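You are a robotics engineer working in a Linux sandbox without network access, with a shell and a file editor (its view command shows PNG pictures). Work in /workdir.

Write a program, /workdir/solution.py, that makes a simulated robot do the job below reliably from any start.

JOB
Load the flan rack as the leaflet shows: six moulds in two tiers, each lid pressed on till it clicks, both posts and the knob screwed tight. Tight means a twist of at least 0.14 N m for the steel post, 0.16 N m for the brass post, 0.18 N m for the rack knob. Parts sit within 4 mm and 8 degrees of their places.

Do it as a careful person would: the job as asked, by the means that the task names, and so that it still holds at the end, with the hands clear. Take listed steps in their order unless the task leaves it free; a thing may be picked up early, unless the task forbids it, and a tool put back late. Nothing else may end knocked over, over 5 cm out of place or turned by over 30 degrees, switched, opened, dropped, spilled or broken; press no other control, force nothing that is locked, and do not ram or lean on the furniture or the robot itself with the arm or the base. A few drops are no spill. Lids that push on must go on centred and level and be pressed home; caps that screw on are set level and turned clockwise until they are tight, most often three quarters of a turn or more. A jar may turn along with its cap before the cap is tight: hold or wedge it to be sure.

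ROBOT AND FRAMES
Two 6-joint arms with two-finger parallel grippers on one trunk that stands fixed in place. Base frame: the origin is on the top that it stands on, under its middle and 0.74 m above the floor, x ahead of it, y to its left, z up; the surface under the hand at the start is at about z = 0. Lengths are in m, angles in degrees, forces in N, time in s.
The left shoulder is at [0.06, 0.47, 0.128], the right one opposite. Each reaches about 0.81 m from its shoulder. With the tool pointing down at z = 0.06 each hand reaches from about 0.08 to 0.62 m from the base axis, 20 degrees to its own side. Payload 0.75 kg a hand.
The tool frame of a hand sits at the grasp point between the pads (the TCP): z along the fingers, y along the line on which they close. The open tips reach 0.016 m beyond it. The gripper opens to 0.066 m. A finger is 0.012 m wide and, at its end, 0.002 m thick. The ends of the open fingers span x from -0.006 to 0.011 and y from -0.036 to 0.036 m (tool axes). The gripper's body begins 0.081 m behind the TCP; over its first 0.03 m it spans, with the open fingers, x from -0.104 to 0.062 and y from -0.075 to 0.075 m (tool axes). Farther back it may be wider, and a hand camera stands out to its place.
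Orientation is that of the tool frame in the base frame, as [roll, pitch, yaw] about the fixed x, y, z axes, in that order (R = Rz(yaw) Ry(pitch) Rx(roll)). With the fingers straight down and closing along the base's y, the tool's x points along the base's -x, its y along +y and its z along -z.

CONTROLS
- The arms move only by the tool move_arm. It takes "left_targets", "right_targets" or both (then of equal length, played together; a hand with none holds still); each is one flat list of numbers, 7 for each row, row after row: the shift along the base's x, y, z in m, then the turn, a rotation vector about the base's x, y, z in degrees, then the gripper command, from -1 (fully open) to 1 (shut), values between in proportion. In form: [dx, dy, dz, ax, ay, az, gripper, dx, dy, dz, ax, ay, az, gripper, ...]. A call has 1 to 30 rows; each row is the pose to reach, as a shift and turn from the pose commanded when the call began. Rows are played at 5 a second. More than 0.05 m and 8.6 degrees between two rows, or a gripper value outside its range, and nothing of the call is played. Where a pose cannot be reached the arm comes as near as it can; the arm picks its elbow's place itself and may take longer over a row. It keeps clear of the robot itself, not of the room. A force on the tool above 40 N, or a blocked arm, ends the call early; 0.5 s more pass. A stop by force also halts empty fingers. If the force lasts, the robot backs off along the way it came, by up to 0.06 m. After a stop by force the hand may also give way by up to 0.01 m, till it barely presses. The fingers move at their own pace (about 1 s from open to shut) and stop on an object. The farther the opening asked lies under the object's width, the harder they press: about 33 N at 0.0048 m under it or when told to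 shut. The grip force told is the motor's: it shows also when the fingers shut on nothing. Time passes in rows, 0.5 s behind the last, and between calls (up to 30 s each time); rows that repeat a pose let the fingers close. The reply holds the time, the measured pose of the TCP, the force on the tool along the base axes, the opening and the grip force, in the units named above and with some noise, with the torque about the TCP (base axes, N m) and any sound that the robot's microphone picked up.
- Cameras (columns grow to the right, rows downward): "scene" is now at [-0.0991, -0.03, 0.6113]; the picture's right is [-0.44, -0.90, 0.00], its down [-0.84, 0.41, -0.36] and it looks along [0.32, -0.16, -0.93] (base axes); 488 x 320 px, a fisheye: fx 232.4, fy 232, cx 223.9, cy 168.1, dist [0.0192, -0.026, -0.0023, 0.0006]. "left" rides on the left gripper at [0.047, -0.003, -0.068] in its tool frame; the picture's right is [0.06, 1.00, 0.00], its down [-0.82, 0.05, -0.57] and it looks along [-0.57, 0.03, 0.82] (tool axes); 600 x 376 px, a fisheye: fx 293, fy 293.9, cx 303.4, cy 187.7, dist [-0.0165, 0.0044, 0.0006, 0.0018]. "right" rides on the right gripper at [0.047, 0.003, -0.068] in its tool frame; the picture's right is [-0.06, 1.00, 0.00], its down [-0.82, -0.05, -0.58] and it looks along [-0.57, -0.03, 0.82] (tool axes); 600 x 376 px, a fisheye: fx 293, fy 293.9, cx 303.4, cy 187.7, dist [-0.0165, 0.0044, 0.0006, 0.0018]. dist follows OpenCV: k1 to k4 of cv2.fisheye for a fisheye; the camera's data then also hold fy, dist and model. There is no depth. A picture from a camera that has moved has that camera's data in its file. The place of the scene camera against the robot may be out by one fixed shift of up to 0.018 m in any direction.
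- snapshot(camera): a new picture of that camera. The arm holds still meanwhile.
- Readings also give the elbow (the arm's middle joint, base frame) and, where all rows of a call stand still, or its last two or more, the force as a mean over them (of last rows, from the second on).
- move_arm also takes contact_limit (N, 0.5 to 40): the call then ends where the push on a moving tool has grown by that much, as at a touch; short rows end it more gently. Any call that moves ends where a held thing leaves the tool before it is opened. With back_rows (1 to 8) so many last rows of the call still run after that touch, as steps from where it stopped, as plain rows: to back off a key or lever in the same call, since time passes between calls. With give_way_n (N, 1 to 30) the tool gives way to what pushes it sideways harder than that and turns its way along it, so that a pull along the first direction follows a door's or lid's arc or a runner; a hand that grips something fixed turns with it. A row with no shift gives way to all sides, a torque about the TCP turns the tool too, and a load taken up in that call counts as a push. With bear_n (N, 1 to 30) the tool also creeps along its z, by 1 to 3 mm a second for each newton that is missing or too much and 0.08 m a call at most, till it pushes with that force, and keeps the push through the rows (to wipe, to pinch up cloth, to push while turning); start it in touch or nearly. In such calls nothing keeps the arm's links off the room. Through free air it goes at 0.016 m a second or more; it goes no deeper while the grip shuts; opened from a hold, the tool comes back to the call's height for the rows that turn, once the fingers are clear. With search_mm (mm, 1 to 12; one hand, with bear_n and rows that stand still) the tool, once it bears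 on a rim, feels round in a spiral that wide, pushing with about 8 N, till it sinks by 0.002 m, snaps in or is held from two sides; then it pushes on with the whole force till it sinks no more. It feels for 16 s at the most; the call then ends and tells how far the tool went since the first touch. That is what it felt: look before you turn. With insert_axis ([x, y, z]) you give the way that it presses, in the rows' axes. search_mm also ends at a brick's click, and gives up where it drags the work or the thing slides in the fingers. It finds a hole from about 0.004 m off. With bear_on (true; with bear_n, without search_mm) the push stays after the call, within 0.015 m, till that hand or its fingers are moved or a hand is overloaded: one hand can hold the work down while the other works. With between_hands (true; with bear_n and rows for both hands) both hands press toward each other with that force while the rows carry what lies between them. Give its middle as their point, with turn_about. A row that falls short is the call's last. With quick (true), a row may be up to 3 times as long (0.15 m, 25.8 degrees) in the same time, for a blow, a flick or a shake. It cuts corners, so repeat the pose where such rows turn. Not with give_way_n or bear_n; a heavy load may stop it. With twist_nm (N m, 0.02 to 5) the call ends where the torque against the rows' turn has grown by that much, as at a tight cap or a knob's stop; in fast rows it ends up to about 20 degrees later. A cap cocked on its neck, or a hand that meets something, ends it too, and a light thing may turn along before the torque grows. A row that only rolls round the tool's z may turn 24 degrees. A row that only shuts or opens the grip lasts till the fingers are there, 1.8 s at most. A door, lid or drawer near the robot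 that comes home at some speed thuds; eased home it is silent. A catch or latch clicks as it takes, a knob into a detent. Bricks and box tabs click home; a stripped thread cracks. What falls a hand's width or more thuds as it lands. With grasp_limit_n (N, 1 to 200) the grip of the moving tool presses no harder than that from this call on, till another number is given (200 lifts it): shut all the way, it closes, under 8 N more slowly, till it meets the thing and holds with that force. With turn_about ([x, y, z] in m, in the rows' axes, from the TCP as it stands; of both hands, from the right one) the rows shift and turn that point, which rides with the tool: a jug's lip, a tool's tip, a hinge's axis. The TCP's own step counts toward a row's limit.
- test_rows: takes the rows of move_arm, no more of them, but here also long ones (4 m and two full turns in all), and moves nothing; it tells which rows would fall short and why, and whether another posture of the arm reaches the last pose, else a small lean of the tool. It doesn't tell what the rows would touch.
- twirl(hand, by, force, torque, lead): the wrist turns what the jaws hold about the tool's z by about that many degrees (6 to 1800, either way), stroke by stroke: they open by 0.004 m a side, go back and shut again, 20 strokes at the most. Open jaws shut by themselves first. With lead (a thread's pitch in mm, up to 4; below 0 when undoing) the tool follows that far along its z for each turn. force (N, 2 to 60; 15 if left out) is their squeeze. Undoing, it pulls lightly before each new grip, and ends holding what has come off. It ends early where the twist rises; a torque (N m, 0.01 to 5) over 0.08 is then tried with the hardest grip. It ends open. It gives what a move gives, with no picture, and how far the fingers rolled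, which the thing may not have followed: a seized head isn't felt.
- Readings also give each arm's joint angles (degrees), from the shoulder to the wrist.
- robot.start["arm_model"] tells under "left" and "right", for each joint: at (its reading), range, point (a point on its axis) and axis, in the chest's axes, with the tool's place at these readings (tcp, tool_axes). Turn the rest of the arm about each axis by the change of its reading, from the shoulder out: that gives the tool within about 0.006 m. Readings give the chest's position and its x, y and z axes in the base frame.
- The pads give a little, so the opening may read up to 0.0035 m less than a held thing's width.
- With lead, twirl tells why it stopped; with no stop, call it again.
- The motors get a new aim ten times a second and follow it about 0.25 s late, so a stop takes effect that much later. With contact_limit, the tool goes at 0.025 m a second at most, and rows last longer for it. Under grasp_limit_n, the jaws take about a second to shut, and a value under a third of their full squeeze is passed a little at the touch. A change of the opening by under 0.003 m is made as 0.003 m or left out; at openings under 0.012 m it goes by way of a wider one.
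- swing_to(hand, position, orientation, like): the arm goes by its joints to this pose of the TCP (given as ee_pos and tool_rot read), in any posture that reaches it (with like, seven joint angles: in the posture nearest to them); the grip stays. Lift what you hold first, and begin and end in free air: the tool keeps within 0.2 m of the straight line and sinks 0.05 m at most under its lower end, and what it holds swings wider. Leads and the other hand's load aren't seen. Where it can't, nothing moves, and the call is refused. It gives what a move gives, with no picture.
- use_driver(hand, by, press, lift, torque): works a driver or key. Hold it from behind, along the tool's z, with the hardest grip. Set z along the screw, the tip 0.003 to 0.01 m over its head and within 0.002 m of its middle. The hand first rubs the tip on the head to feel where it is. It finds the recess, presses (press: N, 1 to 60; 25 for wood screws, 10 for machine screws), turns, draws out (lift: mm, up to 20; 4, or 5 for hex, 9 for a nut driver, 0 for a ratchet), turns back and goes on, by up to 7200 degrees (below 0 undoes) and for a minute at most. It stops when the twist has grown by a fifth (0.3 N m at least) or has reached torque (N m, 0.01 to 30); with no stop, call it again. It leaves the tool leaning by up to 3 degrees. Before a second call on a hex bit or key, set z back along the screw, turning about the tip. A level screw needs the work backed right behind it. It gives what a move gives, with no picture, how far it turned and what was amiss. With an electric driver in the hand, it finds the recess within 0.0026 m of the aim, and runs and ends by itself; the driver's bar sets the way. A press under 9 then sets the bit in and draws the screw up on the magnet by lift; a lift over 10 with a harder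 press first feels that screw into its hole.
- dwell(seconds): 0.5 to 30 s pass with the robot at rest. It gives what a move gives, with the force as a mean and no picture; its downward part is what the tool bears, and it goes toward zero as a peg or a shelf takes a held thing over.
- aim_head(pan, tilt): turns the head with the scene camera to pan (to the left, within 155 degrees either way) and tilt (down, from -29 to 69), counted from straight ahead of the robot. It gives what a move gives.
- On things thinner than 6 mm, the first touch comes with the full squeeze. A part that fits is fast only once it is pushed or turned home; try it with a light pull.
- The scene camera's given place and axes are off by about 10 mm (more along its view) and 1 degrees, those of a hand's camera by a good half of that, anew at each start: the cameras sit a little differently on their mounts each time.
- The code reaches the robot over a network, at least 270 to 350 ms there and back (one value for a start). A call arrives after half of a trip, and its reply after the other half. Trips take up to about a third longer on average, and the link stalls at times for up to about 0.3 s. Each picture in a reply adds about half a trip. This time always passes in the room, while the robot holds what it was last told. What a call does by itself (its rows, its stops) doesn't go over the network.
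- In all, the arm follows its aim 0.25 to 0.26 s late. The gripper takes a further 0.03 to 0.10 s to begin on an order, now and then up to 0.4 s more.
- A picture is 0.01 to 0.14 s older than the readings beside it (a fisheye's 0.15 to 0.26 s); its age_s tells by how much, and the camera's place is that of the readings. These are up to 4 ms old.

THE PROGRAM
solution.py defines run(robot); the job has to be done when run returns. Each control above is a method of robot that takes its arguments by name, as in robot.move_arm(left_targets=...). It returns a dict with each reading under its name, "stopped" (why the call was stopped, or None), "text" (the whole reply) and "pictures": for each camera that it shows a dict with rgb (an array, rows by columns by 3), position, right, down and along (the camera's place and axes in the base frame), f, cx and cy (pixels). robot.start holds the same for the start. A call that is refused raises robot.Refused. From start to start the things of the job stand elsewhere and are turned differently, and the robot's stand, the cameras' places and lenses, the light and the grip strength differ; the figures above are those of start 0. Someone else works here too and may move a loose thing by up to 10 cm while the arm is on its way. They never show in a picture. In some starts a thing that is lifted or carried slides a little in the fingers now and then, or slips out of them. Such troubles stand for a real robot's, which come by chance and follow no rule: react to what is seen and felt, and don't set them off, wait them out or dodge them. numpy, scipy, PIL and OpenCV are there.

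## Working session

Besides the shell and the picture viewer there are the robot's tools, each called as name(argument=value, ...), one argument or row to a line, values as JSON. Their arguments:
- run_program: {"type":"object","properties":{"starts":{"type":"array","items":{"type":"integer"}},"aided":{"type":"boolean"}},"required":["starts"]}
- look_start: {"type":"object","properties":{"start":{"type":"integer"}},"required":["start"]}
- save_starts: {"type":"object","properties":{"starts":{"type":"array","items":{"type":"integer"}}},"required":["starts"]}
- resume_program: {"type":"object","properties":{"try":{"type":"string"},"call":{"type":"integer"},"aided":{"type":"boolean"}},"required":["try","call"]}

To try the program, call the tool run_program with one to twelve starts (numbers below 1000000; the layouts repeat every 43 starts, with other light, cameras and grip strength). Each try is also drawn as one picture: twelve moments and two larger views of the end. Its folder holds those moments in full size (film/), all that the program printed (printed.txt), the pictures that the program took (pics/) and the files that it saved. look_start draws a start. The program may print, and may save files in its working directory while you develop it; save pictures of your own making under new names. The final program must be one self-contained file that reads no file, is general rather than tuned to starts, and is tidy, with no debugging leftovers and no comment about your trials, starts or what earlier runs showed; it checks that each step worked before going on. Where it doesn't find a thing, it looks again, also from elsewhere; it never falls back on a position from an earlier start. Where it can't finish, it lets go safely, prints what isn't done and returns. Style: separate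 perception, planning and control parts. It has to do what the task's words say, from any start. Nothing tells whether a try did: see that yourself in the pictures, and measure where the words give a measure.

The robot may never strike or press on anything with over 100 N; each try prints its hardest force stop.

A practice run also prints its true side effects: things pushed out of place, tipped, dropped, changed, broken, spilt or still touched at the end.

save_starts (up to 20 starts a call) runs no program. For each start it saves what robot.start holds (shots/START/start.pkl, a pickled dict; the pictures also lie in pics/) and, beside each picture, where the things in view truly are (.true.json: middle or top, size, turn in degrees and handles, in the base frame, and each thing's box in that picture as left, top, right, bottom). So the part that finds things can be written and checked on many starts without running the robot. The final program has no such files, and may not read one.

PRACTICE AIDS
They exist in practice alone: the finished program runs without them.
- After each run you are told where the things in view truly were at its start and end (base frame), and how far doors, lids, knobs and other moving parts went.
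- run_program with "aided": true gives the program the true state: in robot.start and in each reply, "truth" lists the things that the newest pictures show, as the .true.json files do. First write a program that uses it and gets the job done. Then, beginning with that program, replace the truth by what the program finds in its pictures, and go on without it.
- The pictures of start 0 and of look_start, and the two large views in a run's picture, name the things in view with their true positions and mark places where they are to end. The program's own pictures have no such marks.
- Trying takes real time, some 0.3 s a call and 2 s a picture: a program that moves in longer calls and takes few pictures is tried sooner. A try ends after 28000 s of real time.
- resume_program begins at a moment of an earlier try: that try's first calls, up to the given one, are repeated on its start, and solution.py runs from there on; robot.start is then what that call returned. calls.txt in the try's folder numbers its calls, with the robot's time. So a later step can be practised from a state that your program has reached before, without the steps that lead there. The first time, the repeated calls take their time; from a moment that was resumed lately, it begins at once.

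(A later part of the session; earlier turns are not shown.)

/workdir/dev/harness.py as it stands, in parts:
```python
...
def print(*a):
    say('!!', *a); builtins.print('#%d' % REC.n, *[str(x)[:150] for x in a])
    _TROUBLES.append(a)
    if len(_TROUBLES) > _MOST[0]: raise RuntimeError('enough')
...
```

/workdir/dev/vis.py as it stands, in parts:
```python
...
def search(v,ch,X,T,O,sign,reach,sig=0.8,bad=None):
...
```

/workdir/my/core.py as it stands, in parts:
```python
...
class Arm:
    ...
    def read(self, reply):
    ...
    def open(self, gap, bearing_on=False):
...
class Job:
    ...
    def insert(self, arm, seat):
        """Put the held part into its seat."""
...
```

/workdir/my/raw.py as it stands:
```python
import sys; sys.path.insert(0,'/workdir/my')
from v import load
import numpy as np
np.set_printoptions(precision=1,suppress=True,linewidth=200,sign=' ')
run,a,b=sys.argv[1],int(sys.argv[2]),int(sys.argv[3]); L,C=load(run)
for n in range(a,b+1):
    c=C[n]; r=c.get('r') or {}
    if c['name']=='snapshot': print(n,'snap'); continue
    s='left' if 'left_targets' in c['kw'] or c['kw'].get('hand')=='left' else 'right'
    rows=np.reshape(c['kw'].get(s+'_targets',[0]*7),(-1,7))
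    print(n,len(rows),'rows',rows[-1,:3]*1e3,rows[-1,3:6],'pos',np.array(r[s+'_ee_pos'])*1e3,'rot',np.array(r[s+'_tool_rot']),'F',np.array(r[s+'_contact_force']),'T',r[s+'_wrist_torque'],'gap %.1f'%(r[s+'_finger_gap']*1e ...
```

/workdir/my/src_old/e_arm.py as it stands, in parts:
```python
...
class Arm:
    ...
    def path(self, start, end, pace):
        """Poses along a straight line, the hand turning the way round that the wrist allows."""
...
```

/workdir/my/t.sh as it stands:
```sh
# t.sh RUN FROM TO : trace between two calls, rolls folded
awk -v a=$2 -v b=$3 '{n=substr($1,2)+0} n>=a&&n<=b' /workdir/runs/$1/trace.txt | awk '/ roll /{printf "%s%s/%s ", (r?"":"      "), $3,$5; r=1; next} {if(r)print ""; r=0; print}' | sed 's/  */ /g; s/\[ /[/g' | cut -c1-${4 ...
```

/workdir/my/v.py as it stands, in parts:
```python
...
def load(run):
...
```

run_program(
  starts=[61,43,48,50,54,59],
  aided=true,
)

```text
start 61: the program ran to its end; ended at 1657 s after 925 calls; force stops 0; side effects: none; picture: runs/025_start61/film.png
truly, at the start (base frame, m): flan rack base middle [0.269, -0.071, 0.013], turned -88.0 degrees; flan mould middle [0.233, 0.34, 0.027], turned -90.0 degrees; flan mould middle [0.119, 0.256, 0.021], turned 109.0 degrees; flan mould middle [0.251, 0.213, 0.027], turned -1.0 degrees; flan mould middle [0.254, 0.09, 0.027], turned 5.0 degrees; flan mould middle [0.38, 0.133, 0.027], turned -20.0 degrees; flan mould middle [0.468, 0.1, 0.027], turned -90.0 degrees; rack shelf middle [0.406, 0.282, 0.013], turned -90.0 degrees; rack cover middle [0.406, -0.422, 0.013], turned -90.0 degrees; mould lid middle [0.233, -0.48, 0.017], turned -90.0 degrees; mould lid middle [0.259, -0.393, 0.017], turned -30.0 degrees;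 mould lid middle [0.071, -0.237, 0.011], turned -30.0 degrees; mould lid middle [0.298, -0.24, 0.017], turned -90.0 degrees; mould lid middle [0.384, -0.24, 0.017], turned -90.0 degrees; mould lid middle [0.468, -0.24, 0.017], turned -90.0 degrees; steel post middle [0.312, 0.168, 0.052], turned -90.0 degrees
truly, at the end (base frame, m): flan rack base middle [0.268, -0.071, 0.013], turned -89.0 degrees; flan mould middle [0.295, -0.022, 0.035], turned -119.0 degrees; flan mould middle [0.294, -0.022, 0.106], turned 102.0 degrees; flan mould middle [0.213, -0.072, 0.035], turned -28.0 degrees; flan mould middle [0.297, -0.119, 0.035], turned -13.0 degrees; flan mould middle [0.298, -0.12, 0.106], turned -34.0 degrees; flan mould middle [0.213, -0.075, 0.106], turned -116.0 degrees; rack shelf middle [0.269, -0.072, 0.089], turned -87.0 degrees; rack cover middle [0.268, -0.071, 0.16], turned -63.0 degrees; mould lid middle [0.213, -0.072, 0.062], turned 0.0 degrees; mould lid middle [0.297, -0.119, 0.062], turned 9.0 degrees; mould lid middle [0.299, -0.119, 0.134], turned -61.0 degrees; mould lid middle [0.294, -0.022, 0.132], turned -90.0 degrees; mould lid middle [0.213, -0.075, 0.132], turned -40.0 degrees; brass post middle [0.268, -0.071, 0.136], turned -70.0 degrees; rack knob middle [0.268, -0.071, 0.181], turned -71.0 degrees
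#925 The rack is loaded.

start 43: the program ran to its end; ended at 1795 s after 1040 calls; force stops 0; side effects: none; picture: runs/025_start43/film.png
truly, at the start (base frame, m): flan rack base middle [0.331, -0.063, 0.013], turned -170.0 degrees; flan mould middle [0.226, 0.27, 0.027], turned 71.0 degrees; flan mould middle [0.156, 0.152, 0.021], turned -176.0 degrees; flan mould middle [0.233, 0.16, 0.027], turned -90.0 degrees; flan mould middle [0.298, 0.1, 0.027], turned -90.0 degrees; flan mould middle [0.384, 0.1, 0.027], turned -90.0 degrees; flan mould middle [0.462, 0.131, 0.027], turned 26.0 degrees; rack shelf middle [0.406, 0.282, 0.013], turned -90.0 degrees; rack cover middle [0.406, -0.422, 0.013], turned -90.0 degrees; mould lid middle [0.233, -0.48, 0.017], turned -90.0 degrees; mould lid middle [0.233, -0.39, 0.017], turned -90.0 degrees; mould lid middle [0.084, -0.242, 0.011], turned -167.0 degrees; mould lid middle [0.268, -0.231, 0.017], turned 145.0 degrees; mould lid middle [0.384, -0.24, 0.017], turned -90.0 degrees; mould lid middle [0.468, -0.24, 0.017], turned -90.0 degrees; steel post middle [0.312, 0.168, 0.052], turned -90.0 degrees
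truly, at the end (base frame, m): flan rack base middle [0.333, -0.065, 0.013], turned -171.0 degrees; flan mould middle [0.385, -0.085, 0.035], turned 11.0 degrees; flan mould middle [0.29, -0.101, 0.106], turned 157.0 degrees; flan mould middle [0.324, -0.01, 0.035], turned -95.0 degrees; flan mould middle [0.289, -0.1, 0.035], turned -108.0 degrees; rack shelf middle [0.333, -0.066, 0.089], turned -170.0 degrees; rack cover middle [0.332, -0.065, 0.16], turned -50.0 degrees; mould lid middle [0.323, -0.01, 0.132], turned 7.0 degrees; mould lid middle [0.289, -0.1, 0.062], turned -41.0 degrees; mould lid middle [0.324, -0.01, 0.062], turned 170.0 degrees; mould lid middle [0.29, -0.101, 0.132], turned -63.0 degrees; rack knob middle [0.333, -0.065, 0.181], turned -72.0 degrees; lid tray middle [0.348, -0.36, 0.006], turned -90.0 degrees; yellow t-shirt middle [0.391, 0.518, 0.037], its own corners (two of the hem, then the upper outer ends) [[0.388, 0.522, 0.029], [0.397, 0.513, 0.006], [0.413, 0.587, 0.006], [0.402, 0.438, 0.026]], the middle of its top edge [0.453, 0.522, 0.01], 21% lying open; mould tray middle [0.348, 0.22, 0.006], turned -90.0 degrees; white wash basket middle [0.398, 0.525, 0.04], turned 0.0 degrees
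#1040 The rack is loaded.

start 48: the program ran to its end; ended at 1631 s after 963 calls; force stops 0; side effects: none; picture: runs/025_start48/film.png
truly, at the start (base frame, m): flan rack base middle [0.273, -0.067, 0.013], turned -92.0 degrees; flan mould middle [0.233, 0.34, 0.027], turned -90.0 degrees; flan mould middle [0.233, 0.25, 0.027], turned -90.0 degrees; flan mould middle [0.165, 0.136, 0.021], turned -113.0 degrees; flan mould middle [0.298, 0.1, 0.027], turned -90.0 degrees; flan mould middle [0.385, 0.13, 0.027], turned -22.0 degrees; flan mould middle [0.468, 0.1, 0.027], turned -90.0 degrees; rack shelf middle [0.378, 0.287, 0.013], turned -88.0 degrees; rack cover middle [0.406, -0.422, 0.013], turned -90.0 degrees; mould lid middle [0.233, -0.48, 0.017], turned -90.0 degrees; mould lid middle [0.233, -0.39, 0.017], turned -90.0 degrees; mould lid middle [0.123, -0.343, 0.011], turned -64.0 degrees; mould lid middle [0.298, -0.24, 0.017], turned -90.0 degrees; mould lid middle [0.384, -0.24, 0.017], turned -90.0 degrees; mould lid middle [0.468, -0.24, 0.017], turned -90.0 degrees; steel post middle [0.312, 0.168, 0.052], turned -90.0 degrees
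truly, at the end (base frame, m): flan rack base middle [0.273, -0.068, 0.013], turned -92.0 degrees; flan mould middle [0.3, -0.116, 0.106], turned -122.0 degrees; flan mould middle [0.303, -0.021, 0.035], turned -101.0 degrees; flan mould middle [0.299, -0.117, 0.035], turned -146.0 degrees; flan mould middle [0.302, -0.019, 0.106], turned -122.0 degrees; flan mould middle [0.216, -0.065, 0.035], turned -56.0 degrees; flan mould middle [0.217, -0.067, 0.106], turned -121.0 degrees; rack shelf middle [0.273, -0.068, 0.089], turned -91.0 degrees; rack cover middle [0.273, -0.067, 0.16], turned -32.0 degrees; mould lid middle [0.302, -0.019, 0.132], turned 27.0 degrees; mould lid middle [0.299, -0.117, 0.062], turned -70.0 degrees; mould lid middle [0.217, -0.067, 0.132], turned -48.0 degrees; mould lid middle [0.216, -0.065, 0.062], turned -70.0 degrees; mould lid middle [0.3, -0.116, 0.132], turned -36.0 degrees; brass post middle [0.273, -0.068, 0.136], turned -72.0 degrees; rack knob middle [0.273, -0.068, 0.181], turned -66.0 degrees
#963 The rack is loaded.

start 50: the program ran to its end; ended at 1829 s after 1028 calls; force stops 0; side effects: none; picture: runs/025_start50/film.png
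truly, at the start (base frame, m): flan rack base middle [0.248, -0.065, 0.013], turned -178.0 degrees; flan mould middle [0.235, 0.357, 0.027], turned -7.0 degrees; flan mould middle [0.233, 0.25, 0.027], turned -90.0 degrees; flan mould middle [0.159, 0.136, 0.021], turned -107.0 degrees; flan mould middle [0.298, 0.1, 0.027], turned -90.0 degrees; flan mould middle [0.384, 0.1, 0.027], turned -90.0 degrees; flan mould middle [0.468, 0.1, 0.027], turned -90.0 degrees; rack shelf middle [0.406, 0.282, 0.013], turned -90.0 degrees; rack cover middle [0.406, -0.422, 0.013], turned -90.0 degrees; mould lid middle [0.233, -0.48, 0.017], turned -90.0 degrees; mould lid middle [0.233, -0.39, 0.017], turned -90.0 degrees; mould lid middle [0.233, -0.3, 0.017], turned -90.0 degrees; mould lid middle [0.298, -0.24, 0.017], turned -90.0 degrees; mould lid middle [0.384, -0.24, 0.017], turned -90.0 degrees; mould lid middle [0.468, -0.24, 0.017], turned -90.0 degrees; steel post middle [0.312, 0.168, 0.052], turned -90.0 degrees
truly, at the end (base frame, m): flan rack base middle [0.248, -0.065, 0.013], turned -178.0 degrees; flan mould middle [0.249, -0.009, 0.106], turned -18.0 degrees; flan mould middle [0.295, -0.095, 0.106], turned 170.0 degrees; flan mould middle [0.298, -0.092, 0.035], turned -128.0 degrees; flan mould middle [0.2, -0.095, 0.035], turned -107.0 degrees; flan mould middle [0.246, -0.01, 0.035], turned -108.0 degrees; flan mould middle [0.199, -0.092, 0.106], turned 167.0 degrees; rack shelf middle [0.248, -0.066, 0.089], turned 179.0 degrees; rack cover middle [0.249, -0.064, 0.16], turned -33.0 degrees; mould lid middle [0.249, -0.009, 0.132], turned 35.0 degrees; mould lid middle [0.298, -0.092, 0.062], turned -60.0 degrees; mould lid middle [0.246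, -0.01, 0.062], turned -50.0 degrees; mould lid middle [0.295, -0.095, 0.132], turned -115.0 degrees; mould lid middle [0.2, -0.095, 0.062], turned -59.0 degrees; mould lid middle [0.199, -0.092, 0.132], turned -36.0 degrees; steel post middle [0.248, -0.065, 0.06], turned -48.0 degrees
#129 Trouble: the mould is not where it was seen.
#1028 The rack is loaded.

start 54: the program ran to its end; ended at 1815 s after 1058 calls; force stops 0; side effects: none; picture: runs/025_start54/film.png
truly, at the start (base frame, m): flan rack base middle [0.295, -0.072, 0.013], turned 179.0 degrees; flan mould middle [0.113, 0.264, 0.021], turned 115.0 degrees; flan mould middle [0.242, 0.351, 0.027], turned -76.0 degrees; flan mould middle [0.233, 0.16, 0.027], turned -90.0 degrees; flan mould middle [0.298, 0.1, 0.027], turned -90.0 degrees; flan mould middle [0.383, 0.121, 0.027], turned 162.0 degrees; flan mould middle [0.468, 0.1, 0.027], turned -90.0 degrees; rack shelf middle [0.406, 0.282, 0.013], turned -90.0 degrees; rack cover middle [0.406, -0.422, 0.013], turned -90.0 degrees; mould lid middle [0.233, -0.48, 0.017], turned -90.0 degrees; mould lid middle [0.257, -0.391, 0.017], turned -120.0 degrees; mould lid middle [0.233, -0.3, 0.017], turned -90.0 degrees; mould lid middle [0.298, -0.24, 0.017], turned -90.0 degrees; mould lid middle [0.383, -0.231, 0.017], turned 133.0 degrees; mould lid middle [0.468, -0.24, 0.017], turned -90.0 degrees; steel post middle [0.312, 0.168, 0.052], turned -90.0 degrees
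truly, at the end (base frame, m): flan rack base middle [0.295, -0.072, 0.013], turned 179.0 degrees; flan mould middle [0.343, -0.101, 0.035], turned 83.0 degrees; flan mould middle [0.345, -0.099, 0.106], turned 180.0 degrees; flan mould middle [0.246, -0.099, 0.035], turned -99.0 degrees; flan mould middle [0.296, -0.016, 0.035], turned 143.0 degrees; flan mould middle [0.247, -0.1, 0.106], turned -178.0 degrees; rack shelf middle [0.296, -0.072, 0.089], turned -179.0 degrees; rack cover middle [0.295, -0.072, 0.16], turned -60.0 degrees; mould lid middle [0.343, -0.101, 0.062], turned -42.0 degrees; mould lid middle [0.296, -0.016, 0.062], turned -79.0 degrees; mould lid middle [0.296, -0.016, 0.132], turned -70.0 degrees; mould lid middle [0.345, -0.099, 0.132], turned -112.0 degrees; mould lid middle [0.246, -0.099, 0.062], turned 172.0 degrees; mould lid middle [0.247, -0.1, 0.132], turned -70.0 degrees; rack knob middle [0.295, -0.072, 0.181], turned -73.0 degrees; lid tray middle [0.348, -0.36, 0.006], turned -90.0 degrees
#1058 The rack is loaded.

start 59: the program ran to its end; ended at 1661 s after 1001 calls; force stops 0; side effects: none; picture: runs/025_start59/film.png
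truly, at the start (base frame, m): flan rack base middle [0.324, -0.065, 0.013], turned -87.0 degrees; flan mould middle [0.157, 0.253, 0.021], turned -178.0 degrees; flan mould middle [0.245, 0.228, 0.027], turned 179.0 degrees; flan mould middle [0.233, 0.16, 0.027], turned -90.0 degrees; flan mould middle [0.307, 0.089, 0.027], turned 88.0 degrees; flan mould middle [0.384, 0.1, 0.027], turned -90.0 degrees; flan mould middle [0.468, 0.1, 0.027], turned -90.0 degrees; rack shelf middle [0.406, 0.282, 0.013], turned -90.0 degrees; rack cover middle [0.39, -0.429, 0.013], turned 177.0 degrees; mould lid middle [0.233, -0.48, 0.017], turned -90.0 degrees; mould lid middle [0.233, -0.39, 0.017], turned -90.0 degrees; mould lid middle [0.085, -0.203, 0.011], turned 37.0 degrees; mould lid middle [0.298, -0.24, 0.017], turned -90.0 degrees; mould lid middle [0.384, -0.24, 0.017], turned -90.0 degrees; mould lid middle [0.468, -0.24, 0.017], turned -90.0 degrees; steel post middle [0.312, 0.168, 0.052], turned -90.0 degrees
truly, at the end (base frame, m): flan rack base middle [0.325, -0.068, 0.013], turned -88.0 degrees; flan mould middle [0.27, -0.07, 0.035], turned -175.0 degrees; flan mould middle [0.351, -0.019, 0.106], turned 166.0 degrees; flan mould middle [0.357, -0.115, 0.106], turned -99.0 degrees; flan mould middle [0.354, -0.115, 0.035], turned 81.0 degrees; flan mould middle [0.27, -0.071, 0.106], turned -107.0 degrees; rack shelf middle [0.326, -0.068, 0.089], turned -87.0 degrees; rack cover middle [0.326, -0.067, 0.16], turned -151.0 degrees; mould lid middle [0.27, -0.07, 0.062], turned -22.0 degrees; mould lid middle [0.354, -0.115, 0.062], turned -71.0 degrees; mould lid middle [0.357, -0.115, 0.132], turned 27.0 degrees; mould lid middle [0.351, -0.019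, 0.132], turned -58.0 degrees; mould lid middle [0.27, -0.071, 0.132], turned -41.0 degrees; steel post middle [0.325, -0.068, 0.06], turned -73.0 degrees; brass post middle [0.325, -0.068, 0.136], turned -80.0 degrees; rack knob middle [0.325, -0.068, 0.181], turned -73.0 degrees
#1001 The rack is loaded.
```

```bash
cd /workdir && cp -r src my/src_025 && grep -n "===" runs/025_start61/trace.txt | tail -9; python - <<'E'
import sys; sys.path.insert(0,'/workdir/my')
from v import load
import numpy as np
L,C=load('025_start61'); last=None
for n in sorted(C):
    r=C[n].get('r') or {}
    if r.get('heard') and n>560: print(n,'heard',r['heard'])
    for t in r.get('truth',[]):
        if t['name'] in('mould lid',) and np.hypot(t['centre'][0]-.298,t['centre'][1]+.12)<.02 and t['foot_top_z'][0]>.1:
            cur=(t['centre'],t['foot_top_z'],t['tilt'])
            if cur!=last: print(n,cur)
            last=cur
E
```

```text
390:#562 === t 1014 cpu 71 put on a mould 8
410:#590 === t 1066 cpu 72 put on a mould 7
430:#616 === t 1118 cpu 74 put on a mould 6
450:#645 === t 1168 cpu 75 put on a lid 5
475:#682 === t 1239 cpu 77 put on a lid 4
499:#710 === t 1292 cpu 79 put on a lid 3
523:#737 === t 1347 cpu 81 put on a cover 2
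541:#762 === t 1408 cpu 97 put on a knob 1
562:#788 === t 1452 cpu 99 tighten the knob 1
664 ([0.297, -0.117, 0.15], [0.139, 0.161], 0)
666 ([0.299, -0.121, 0.142], [0.132, 0.153], 0)
667 ([0.298, -0.119, 0.142], [0.131, 0.153], 1)
668 ([0.299, -0.12, 0.142], [0.132, 0.153], 1)
669 ([0.299, -0.12, 0.143], [0.132, 0.154], 1)
670 ([0.299, -0.119, 0.143], [0.132, 0.154], 1)
671 ([0.299, -0.119, 0.136], [0.125, 0.148], 1)
672 ([0.299, -0.119, 0.134], [0.123, 0.145], 1)
673 ([0.299, -0.12, 0.134], [0.123, 0.145], 1)
674 ([0.299, -0.12, 0.134], [0.123, 0.144], 0)
676 ([0.299, -0.119, 0.134], [0.123, 0.144], 0)
677 heard snap
677 ([0.299, -0.119, 0.133], [0.123, 0.144], 0)
678 ([0.299, -0.119, 0.134], [0.123, 0.144], 0)
705 heard snap
732 heard snap
734 ([0.299, -0.119, 0.133], [0.123, 0.144], 0)
735 ([0.299, -0.119, 0.134], [0.123, 0.144], 0)
800 ([0.299, -0.119, 0.133], [0.123, 0.144], 0)
801 ([0.299, -0.119, 0.134], [0.123, 0.144], 0)
918 ([0.299, -0.119, 0.133], [0.123, 0.144], 0)
920 ([0.298, -0.119, 0.133], [0.123, 0.144], 0)
922 ([0.299, -0.119, 0.134], [0.123, 0.144], 0)
```

```bash
cd /workdir && sh my/t.sh 025_start61 645 740 200; python my/raw.py 025_start61 668 680 | cut -c1-200; python - <<'E'
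import sys,glob; sys.path.insert(0,'/workdir/my')
from v import load
import numpy as np
for d in sorted(glob.glob('/workdir/runs/02[0-5]_start*')):
    run=d.split('/')[-1]
    if run[:3] in('023','024'): continue
    L,C=load(run); seen={}
    for n in sorted(C):
        T=(C[n].get('r') or {}).get('truth',[])
        for t in T:
            if t['name']=='mould lid' and t['foot_top_z'][0]>.04: seen[(round(t['centre'][0]/.03),round(t['centre'][1]/.03),round(t['centre'][2]/.03))]=(n,t['foot_top_z'][0])
    big=max(C)
    print(run,sorted(v[1] for v in seen.values() if v[0]>big-150))
E
```

```text
#645 sight_rack rack shot 645 sup 0.63 224 d [-0.3 -0.6 -0.4] [-0.3 0. -0.3]
#645 sight mould shot 645 sup 0.64 46 d [-0.6 -0.5 0.3] [0.1 0.3 -0. ]
#645 placed true [213. -75.] z 85.0 tilt 0 yaw -117.0 r 56.1 ang 3.1 dyaw -28.0 base [269. -71.] -89.0
#645 === t 1168 cpu 75 put on a lid 5
#645 choose right lid at [296. -244. 6.] lean 0 yaw 40 cost 81 spot None seat [296. -121.6 119.3]
#648 sight_rack rack shot 648 sup 0.68 298 d [1. -0.6 1.6] [0.3 -0.1 0. ]
#648 preview seat shift [-0.3 0.3 0.6]
#650 sight lid shot 650 sup 0.73 73 d [1.3 0.4 -0.7] [0.1 0.1 0. ]
#652 sight lid shot 652 sup 0.70 59 d [-0.7 0.6 0.4] [0.1 0.1 -0. ]
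#653 settle n 0 [-0.7 0.8] z 17.55 tilt [0.3 -0.3] elbow 121
#660 settle n 6 [-0.1 0.6] z 2.35 tilt [0.3 -0.2] elbow 122
#662 shut gap 16.40 N 24.10
#663 took right lid at [294.6 -243. 5.7] lean 0 yaw 50 cost 78 true [298. -238.] z 29.0 tilt 0 yaw -90.0
#665 sight_held lid shot 665 sup 0.89 56 d [-0.2 -0.6 -0.4] [-0. -0.2 -0. ]
#665 sight_rack rack shot 665 sup 0.60 96 d [0.1 0.2 -0.2] [-0.1 -0.2 -0.2]
#670 settle n 4 [-0.3 0.2] z 5.05 tilt [1. -0.4] elbow 87
#671 dip -12.05 [0.1 0.7] z -1.09 n 1 bias -0.21
#672 press 10 moved [-1. -0.5 -2.4] lean 0 lid-mould [0. 0.] z 39 tilt 1/0
#672 lowered [0.1 -0.4 1.5] [] lid-mould [0. 0.] z 39 tilt 1/0
#675 press 14 moved [-1.8 -0.3 -4.4] lean 1 lid-mould [0. -1.] z 38 tilt 0/0
#676 press 20 moved [2. -0.1 -0.5] lean 1 lid-mould [0. 0.] z 38 tilt 0/0
#677 > move_arm heard: snap
#677 press 26 moved [-0.8 0.1 0. ] lean 1 lid-mould [0. 0.] z 38 tilt 0/0
#677 pressed lid-mould [0. 0.] z 38 tilt 0/0
#677 release: foot [296.4 -123.4 118.6] tilt 1.0 q [54.2 13.7 87. 5.2 78.7 -21.9] true [299. -119.] z 123.0 tilt 0 yaw -60.0 r 56.6 ang 1.0 dyaw 29.0 base [269. -71.] -89.0
#682 sight_rack rack shot 682 sup 0.72 287 d [0.3 0.1 0. ] [0.1 0. -0. ]
#682 sight lid shot 682 sup 0.77 77 d [0.2 0.4 0.1] [0.3 -0.9 -0. ]
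#682 placed true [299. -119.] z 123.0 tilt 0 yaw -60.0 r 56.6 ang 1.0 dyaw 29.0 base [269. -71.] -89.0
#682 === t 1239 cpu 77 put on a lid 4
#682 choose right lid at [382. -246. 6.] lean 0 yaw 30 cost 77 spot None seat [291.8 -26. 120.7]
#684 sight_rack rack shot 684 sup 0.82 144 d [-0.4 0.5 0.2] [0.3 -0.6 -0.1]
#684 preview seat shift [-0. -0. 0.3]
#686 sight lid shot 686 sup 0.88 88 d [1.2 0.4 -1.5] [0.2 -0.2 0. ]
#688 sight lid shot 688 sup 0.73 62 d [-0.3 -0. 0.5] [0.2 0. -0. ]
#690 settle n 1 [0.4 -0. ] z 12.67 tilt [-0. -0.] elbow 106
#692 settle n 1 [-0.4 -0.3] z 1.43 tilt [-0.2 -0.2] elbow 107
#694 shut gap 16.40 N 24.70
#695 took right lid at [380.8 -243.6 5.1] lean 0 yaw 40 cost 82 true [384. -240.] z 29.0 tilt 0 yaw -90.0
#697 sight_held lid shot 697 sup 0.81 52 d [0.4 0.5 -0.3] [-0.2 -0. -0. ]
#697 sight_rack rack shot 697 sup 0.70 105 d [-0.9 -0.6 0.7] [-0.6 1.1 0.1]
#699 settle n 1 [-0.3 -0.3] z 4.25 tilt [0.5 0.2] elbow 62
#700 dip -12.76 [0.1 1. ] z -4.24 n 1 bias 0.14
#701 press 10 moved [0.1 -0.2 0. ] lean 0 lid-mould [0. 0.] z 38 tilt 0/0
#701 lowered [0.6 1. 0.8] [] lid-mould [0. 0.] z 38 tilt 0/0
#704 press 14 moved [-0.9 -0.2 -2.6] lean 0 lid-mould [0. 0.] z 38 tilt 0/0
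#705 > move_arm heard: snap
#705 press 20 moved [1.9 -0.1 -1.4] lean 0 lid-mould [0. 0.] z 37 tilt 0/0
#705 pressed lid-mould [0. 0.] z 37 tilt 0/0
#705 release: foot [292.2 -24.7 118.3] tilt 0.6 q [60.9 30.5 61. 4.7 87.7 23.9] true [294. -22.] z 122.0 tilt 0 yaw -89.0 r 55.0 ang 2.0 dyaw 0.0 base [269. -71.] -89.0
#710 sight_rack rack shot 710 sup 0.60 134 d [0. -1.9 0.9] [-1.2 0.3 -0. ]
#710 sight lid shot 710 sup 0.71 71 d [0.5 0.2 -0.7] [1.5 -0.2 0. ]
#710 placed true [294. -22.] z 122.0 tilt 0 yaw -89.0 r 55.0 ang 2.0 dyaw 0.0 base [269. -71.] -89.0
#710 === t 1292 cpu 79 put on a lid 3
#710 choose right lid at [468. -244. 6.] lean 0 yaw -10 cost 96 spot None seat [209.8 -78.2 121.8]
#712 sight_rack rack shot 712 sup 0.54 259 d [1.1 1.5 -0.5] [0.7 -0.6 -0.1]
#712 preview seat shift [-0.3 -0.1 0.4]
#714 sight lid shot 714 sup 0.88 88 d [1. 0.2 -2.5] [-0.1 -0.1 -0. ]
#716 sight lid shot 716 sup 0.78 67 d [-0.3 0.1 0.8] [-0.1 -0.2 -0. ]
#717 settle n 0 [-0.5 0.2] z 14.04 tilt [-0. 0.1] elbow 87
#719 settle n 1 [-0.3 0.1] z -0.37 tilt [0.5 -0.2] elbow 88
#721 shut gap 16.40 N 24.80
#722 took right lid at [464.6 -243.7 4.2] lean 0 yaw -10 cost 93 true [468. -240.] z 27.0 tilt 0 yaw -90.0
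#724 sight_held lid shot 724 sup 0.79 50 d [-0.3 -0.3 -0.4] [-0.5 -0.1 -0. ]
#724 sight_rack rack shot 724 sup 0.63 122 d [-1.5 -0. 0.6] [0.1 0.9 0.1]
#726 settle n 1 [0.2 -0.3] z 1.15 tilt [0.3 0. ] elbow 89
#727 dip -8.15 [0.4 0.4] z -3.33 n 1 bias 0.49
#728 press 10 moved [0.2 -0.2 0.2] lean 1 lid-mould [0. 1.] z 39 tilt 0/0
#728 lowered [0.7 0.6 1.8] [] lid-mould [0. 1.] z 39 tilt 0/0
#731 press 14 moved [0.3 0. -0.3] lean 1 lid-mould [0. 1.] z 38 tilt 0/0
#732 > move_arm heard: snap
#732 press 20 moved [-0.1 0.1 -1.2] lean 1 lid-mould [0. 0.] z 37 tilt 0/0
#732 pressed lid-mould [0. 0.] z 37 tilt 0/0
#732 release: foot [210.1 -77.3 120.4] tilt 0.9 q [67.6 12.7 88.6 4.5 76.7 32.2] true [213. -74.] z 122.0 tilt 0 yaw -41.0 r 56.1 ang 2.1 dyaw 48.0 base [269. -71.] -89.0
#737 sight_rack rack shot 737 sup 0.56 242 d [-0.2 -0.2 0.1] [-0. 0.2 -0.4]
#737 sight lid shot 737 sup 0.74 74 d [1.4 -0.3 -0.2] [-0. 0.1 0. ]
#737 placed true [213. -75.] z 122.0 tilt 0 yaw -39.0 r 56.1 ang 3.1 dyaw 50.0 base [269. -71.] -89.0
#737 === t 1347 cpu 81 put on a cover 2
#737 choose right cover at [406. -428. 6.] lean 0 yaw -0 cost 5 spot None seat [265.4 -75.2 153.7]
#739 sight_rack rack shot 739 sup 0.60 291 d [-0.4 0.2 -0.5] [0.1 0.3 0.4]
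#739 preview seat shift [-0. 0. 0.]
668 2 rows [ 0.6 -1.2 -0.2] [-0.3 -0.2  0.1] pos [ 294.  -115.3  163.6] rot [ 176.2    4.  -104.4] F [-1.1 -1.9 -2.4] T [0.13, 0.04, -0.02] gap 16.4 
669 2 rows [ 0.1  1.   0.1] [ 0.3 -0.  -0. ] pos [ 294.7 -114.9  163.6] rot [ 176.3    4.2 -104.7] F [ 0.7  0.7 -0.7] T [-0.07, 0.13, 0.11] gap 16.4 
670 2 rows [-1.  0.  0.] [ 0.   0.3 -0. ] pos [ 294.1 -114.4  163.5] rot [ 176.1    4.3 -104.7] F [ 1.8  3.   0.6] T [-0.05, -0.03, -0.02] gap 16.4 
671 6 rows [  1.2   0.7 -15.1] [-1.7  1.1  0. ] pos [ 294.8 -113.5  157.3] rot [ 175.8    3.6 -104.8] F [-4.6 -5.1  2.9] T [0.1, -0.14, -0.06] gap 16.4 
672 14 rows [-0.5 -0.7 10.4] [ 1.1 -0.8  0. ] pos [ 294.7 -114.4  154.8] rot [ 175.7    3.  -104.8] F [-0.9  0.2 -3.3] T [0.04, -0.12, -0.01] gap 16.4 
673 1 rows [ 0.7 -0.4 -2.1] [-0.3  0.3 -0.5] pos [ 294.5 -114.6  155. ] rot [ 175.7    2.9 -105. ] F [ 0.4  0.3 -2.3] T [0.07, 0.01, 0.04] gap 16.4 
674 2 rows [ 0.  0.  0.] [ 0.  0.  0.] pos [ 295.  -113.8  155.3] rot [ 175.7    3.1 -105.1] F [ 3.7  6.3 -0.4] T [-0.15, 0.01, -0.08] gap 22.3 
675 14 rows [ 0.   0.  -0.2] [-0.  0. -0.] pos [ 294.3 -115.2  150.8] rot [ 175.5    2.2 -105. ] F [ 1.1  0.1 -3.5] T [0.1, -0.1, 0.0] gap 22.3 
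676 14 rows [ 0.2  0.3 -3.5] [-0.4  0.3  0. ] pos [ 295.5 -113.7  150.4] rot [ 175.6    2.6 -105.1] F [ 4.6  6.8 -0.1] T [-0.1, 0.03, -0.03] gap 22.3 
677 14 rows [ 0.   0.  -0.7] [-0.1  0.1 -0. ] pos [ 295.  -114.2  150.4] rot [ 175.5    2.4 -105.1] F [ 0.1  0.4 -1. ] T [0.09, -0.21, -0.01] gap 22.3 snap
678 1 rows [ 0.1 -0.   0. ] [-0.   0.  -0.3] pos [ 294.7 -114.2  150.4] rot [ 175.4    2.3 -105.4] F [ 1.7  1.1 -2. ] T [0.1, -0.02, 0.06] gap 22.3 
679 2 rows [ 0.  0.  0.] [ 0.  0.  0.] pos [ 294.8 -114.4  150.6] rot [ 175.5    2.3 -105.4] F [ 0.4  0.6 -2.1] T [0.09, 0.0, 0.02] gap 34.4 
680 5 rows [-0.4 -0.2 27.2] [ 0.8 -0.5 -0.4] pos [ 295.  -115.5  172.7] rot [ 175.7    2.5 -106. ] F [-0.6  0.2 -5. ] T [0.11, -0.06, 0.03] gap 34.4 
020_start11 []
020_start12 []
021_start10 [0.051, 0.051, 0.051, 0.122, 0.122, 0.122]
021_start13 [0.051, 0.051, 0.051, 0.122, 0.122, 0.123]
021_start14 [0.051, 0.051, 0.051, 0.122, 0.122, 0.122]
021_start4 [0.051, 0.051, 0.051, 0.122, 0.122, 0.122]
021_start8 [0.051, 0.051, 0.052, 0.122, 0.122, 0.122]
021_start9 [0.051, 0.051, 0.051, 0.122, 0.122, 0.122]
022_start10 [0.051, 0.051, 0.051, 0.122, 0.122, 0.122]
022_start15 [0.051, 0.051, 0.051, 0.122, 0.122, 0.122, 0.122]
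022_start17 [0.051, 0.051, 0.051, 0.122, 0.122, 0.123]
022_start18 []
022_start19 [0.051, 0.051, 0.051, 0.122, 0.122, 0.122, 0.122]
022_start4 [0.051, 0.051, 0.051, 0.122, 0.122, 0.122]
025_start43 [0.051, 0.051, 0.051, 0.122, 0.122, 0.122]
025_start48 [0.051, 0.051, 0.051, 0.122, 0.122, 0.122]
025_start50 [0.051, 0.051, 0.051, 0.122, 0.122, 0.122]
025_start54 [0.051, 0.051, 0.051, 0.122, 0.122, 0.122]
025_start59 [0.051, 0.051, 0.051, 0.122, 0.122, 0.122]
025_start61 [0.051, 0.051, 0.051, 0.122, 0.122, 0.123]
```

```bash
cd /workdir && cat > my/snaps.py <<'E'
import sys,glob,re; sys.path.insert(0,'/workdir/my')
from v import load
import numpy as np
for pre in sys.argv[1:]:
  for d in sorted(glob.glob('/workdir/runs/%s_start*'%pre)):
    run=d.split('/')[-1]; L,C=load(run); tr=open(d+'/trace.txt').read(); out=[]
    for n in sorted(C):
        r=C[n].get('r') or {}
        if 'snap' in str(r.get('heard')):
            s='left' if 'left_targets' in C[n]['kw'] else 'right'; p=np.array(r[s+'_ee_pos'])
            m=re.search(r'#%d +press (\d+)'%n,tr); vals=[]
            lid0=None
            for k in range(n,min(n+60,max(C))):
                T=(C[k].get('r') or {}).get('truth',[])
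                ref=p-[0,0,.02] if lid0 is None else lid0
                a=[t for t in T if t['name']=='mould lid' and np.linalg.norm(np.array(t['centre'])-ref)<.025]
                if not a: continue
                a=a[0]; lid0=np.array(a['centre'])
                b=[t for t in T if t['name']=='flan mould' and np.linalg.norm(np.array(t['centre'])-lid0+[0,0,.027])<.01]
                if b: b=b[0]; vals.append([a['centre'][0]-b['centre'][0],a['centre'][1]-b['centre'][1],(a['centre'][2]+sum(a['foot_top_z'])-b['centre'][2]-sum(b['foot_top_z']))/3,a['tilt']/1e3,b['foot_top_z'][0]])
            v=np.mean(vals,0)*1e3 if vals else np.zeros(5)
            out.append('%sN dz%.1f r%.1f t%.0f'%(m[1] if m else '?',v[2],np.hypot(*v[:2]),v[3]))
    print(run,' | '.join(out))
E
python my/snaps.py 021 022 025
```

```text
021_start10 10N dz26.7 r0.0 t0 | 10N dz26.7 r0.0 t0 | 10N dz26.7 r0.0 t0 | 20N dz26.3 r0.0 t0 | 14N dz26.3 r0.0 t0 | 14N dz26.3 r0.0 t0
021_start13 10N dz26.7 r0.0 t0 | 14N dz26.7 r0.0 t0 | 14N dz26.7 r0.0 t0 | 10N dz26.3 r0.0 t0 | 14N dz27.7 r0.0 t0 | 20N dz26.3 r0.0 t0
021_start14 20N dz26.7 r0.0 t0 | 14N dz26.7 r0.0 t0 | 20N dz26.7 r0.0 t0 | 20N dz26.3 r0.0 t0 | 20N dz26.3 r0.0 t0 | 20N dz26.3 r0.0 t0
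021_start4 10N dz26.7 r0.0 t0 | 10N dz26.7 r0.0 t0 | 20N dz26.7 r0.0 t0 | 14N dz26.3 r0.0 t0 | 10N dz26.3 r0.0 t0 | 20N dz26.3 r0.0 t0
021_start8 14N dz27.7 r0.0 t0 | 10N dz26.7 r0.0 t0 | 20N dz26.7 r0.0 t0 | 20N dz26.3 r0.0 t0 | 14N dz26.3 r0.0 t0 | 14N dz26.3 r0.0 t0
021_start9 14N dz26.7 r0.0 t0 | 20N dz26.7 r0.0 t0 | 14N dz26.7 r0.0 t0 | 20N dz26.3 r0.0 t0 | 14N dz26.3 r0.0 t0 | 14N dz26.3 r0.0 t0
022_start10 10N dz26.7 r0.0 t0 | 10N dz26.7 r0.0 t0 | 10N dz26.7 r0.0 t0 | 20N dz26.3 r0.0 t0 | 14N dz26.3 r0.0 t0 | 14N dz26.3 r0.0 t0
022_start15 20N dz26.7 r0.0 t0 | 20N dz26.7 r0.0 t0 | 20N dz26.7 r0.0 t0 | 14N dz26.3 r0.0 t0 | 10N dz26.3 r0.0 t0 | 14N dz26.3 r0.0 t0
022_start17 10N dz26.7 r0.0 t0 | 14N dz26.7 r0.0 t0 | 20N dz26.7 r0.0 t0 | 14N dz26.3 r0.0 t0 | 20N dz26.3 r0.0 t0 | ?N dz27.7 r0.0 t0
022_start18 
022_start19 14N dz26.7 r0.0 t0 | 20N dz26.7 r0.0 t0 | 14N dz26.7 r0.0 t0 | 20N dz26.3 r0.0 t0 | 20N dz26.3 r0.0 t0 | 20N dz26.3 r0.0 t0
022_start4 20N dz26.7 r0.0 t0 | 20N dz26.7 r0.0 t0 | 10N dz26.7 r0.0 t0 | 20N dz26.3 r0.0 t0 | 10N dz26.3 r0.0 t0 | 20N dz26.3 r0.0 t0
025_start43 20N dz26.7 r0.0 t0 | 14N dz26.7 r0.0 t0 | 20N dz26.7 r0.0 t0 | 26N dz26.3 r0.0 t0 | 10N dz26.3 r0.0 t0 | 20N dz26.3 r0.0 t0
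025_start48 20N dz26.7 r0.0 t0 | 20N dz26.7 r0.0 t0 | 20N dz26.7 r0.0 t0 | 20N dz26.3 r0.0 t0 | 10N dz26.3 r0.0 t0 | 14N dz26.3 r0.0 t0
025_start50 20N dz26.7 r0.0 t0 | 14N dz26.7 r0.0 t0 | 14N dz26.7 r0.0 t0 | 14N dz26.3 r0.0 t0 | 20N dz26.3 r0.0 t0 | 20N dz26.3 r0.0 t0
025_start54 20N dz26.7 r0.0 t0 | 10N dz26.7 r0.0 t0 | 14N dz26.7 r0.0 t0 | 10N dz26.3 r0.0 t0 | 14N dz26.3 r0.0 t0 | 14N dz26.3 r0.0 t0
025_start59 14N dz26.7 r0.0 t0 | 20N dz26.7 r0.0 t0 | 20N dz26.7 r0.0 t0 | 20N dz26.3 r0.0 t0 | 10N dz26.3 r0.0 t0 | 10N dz26.3 r0.0 t0
025_start61 20N dz26.7 r0.0 t0 | 10N dz26.7 r0.0 t0 | 10N dz26.7 r0.0 t0 | 26N dz27.7 r0.0 t0 | 20N dz26.3 r0.0 t0 | 20N dz26.3 r0.0 t0
```

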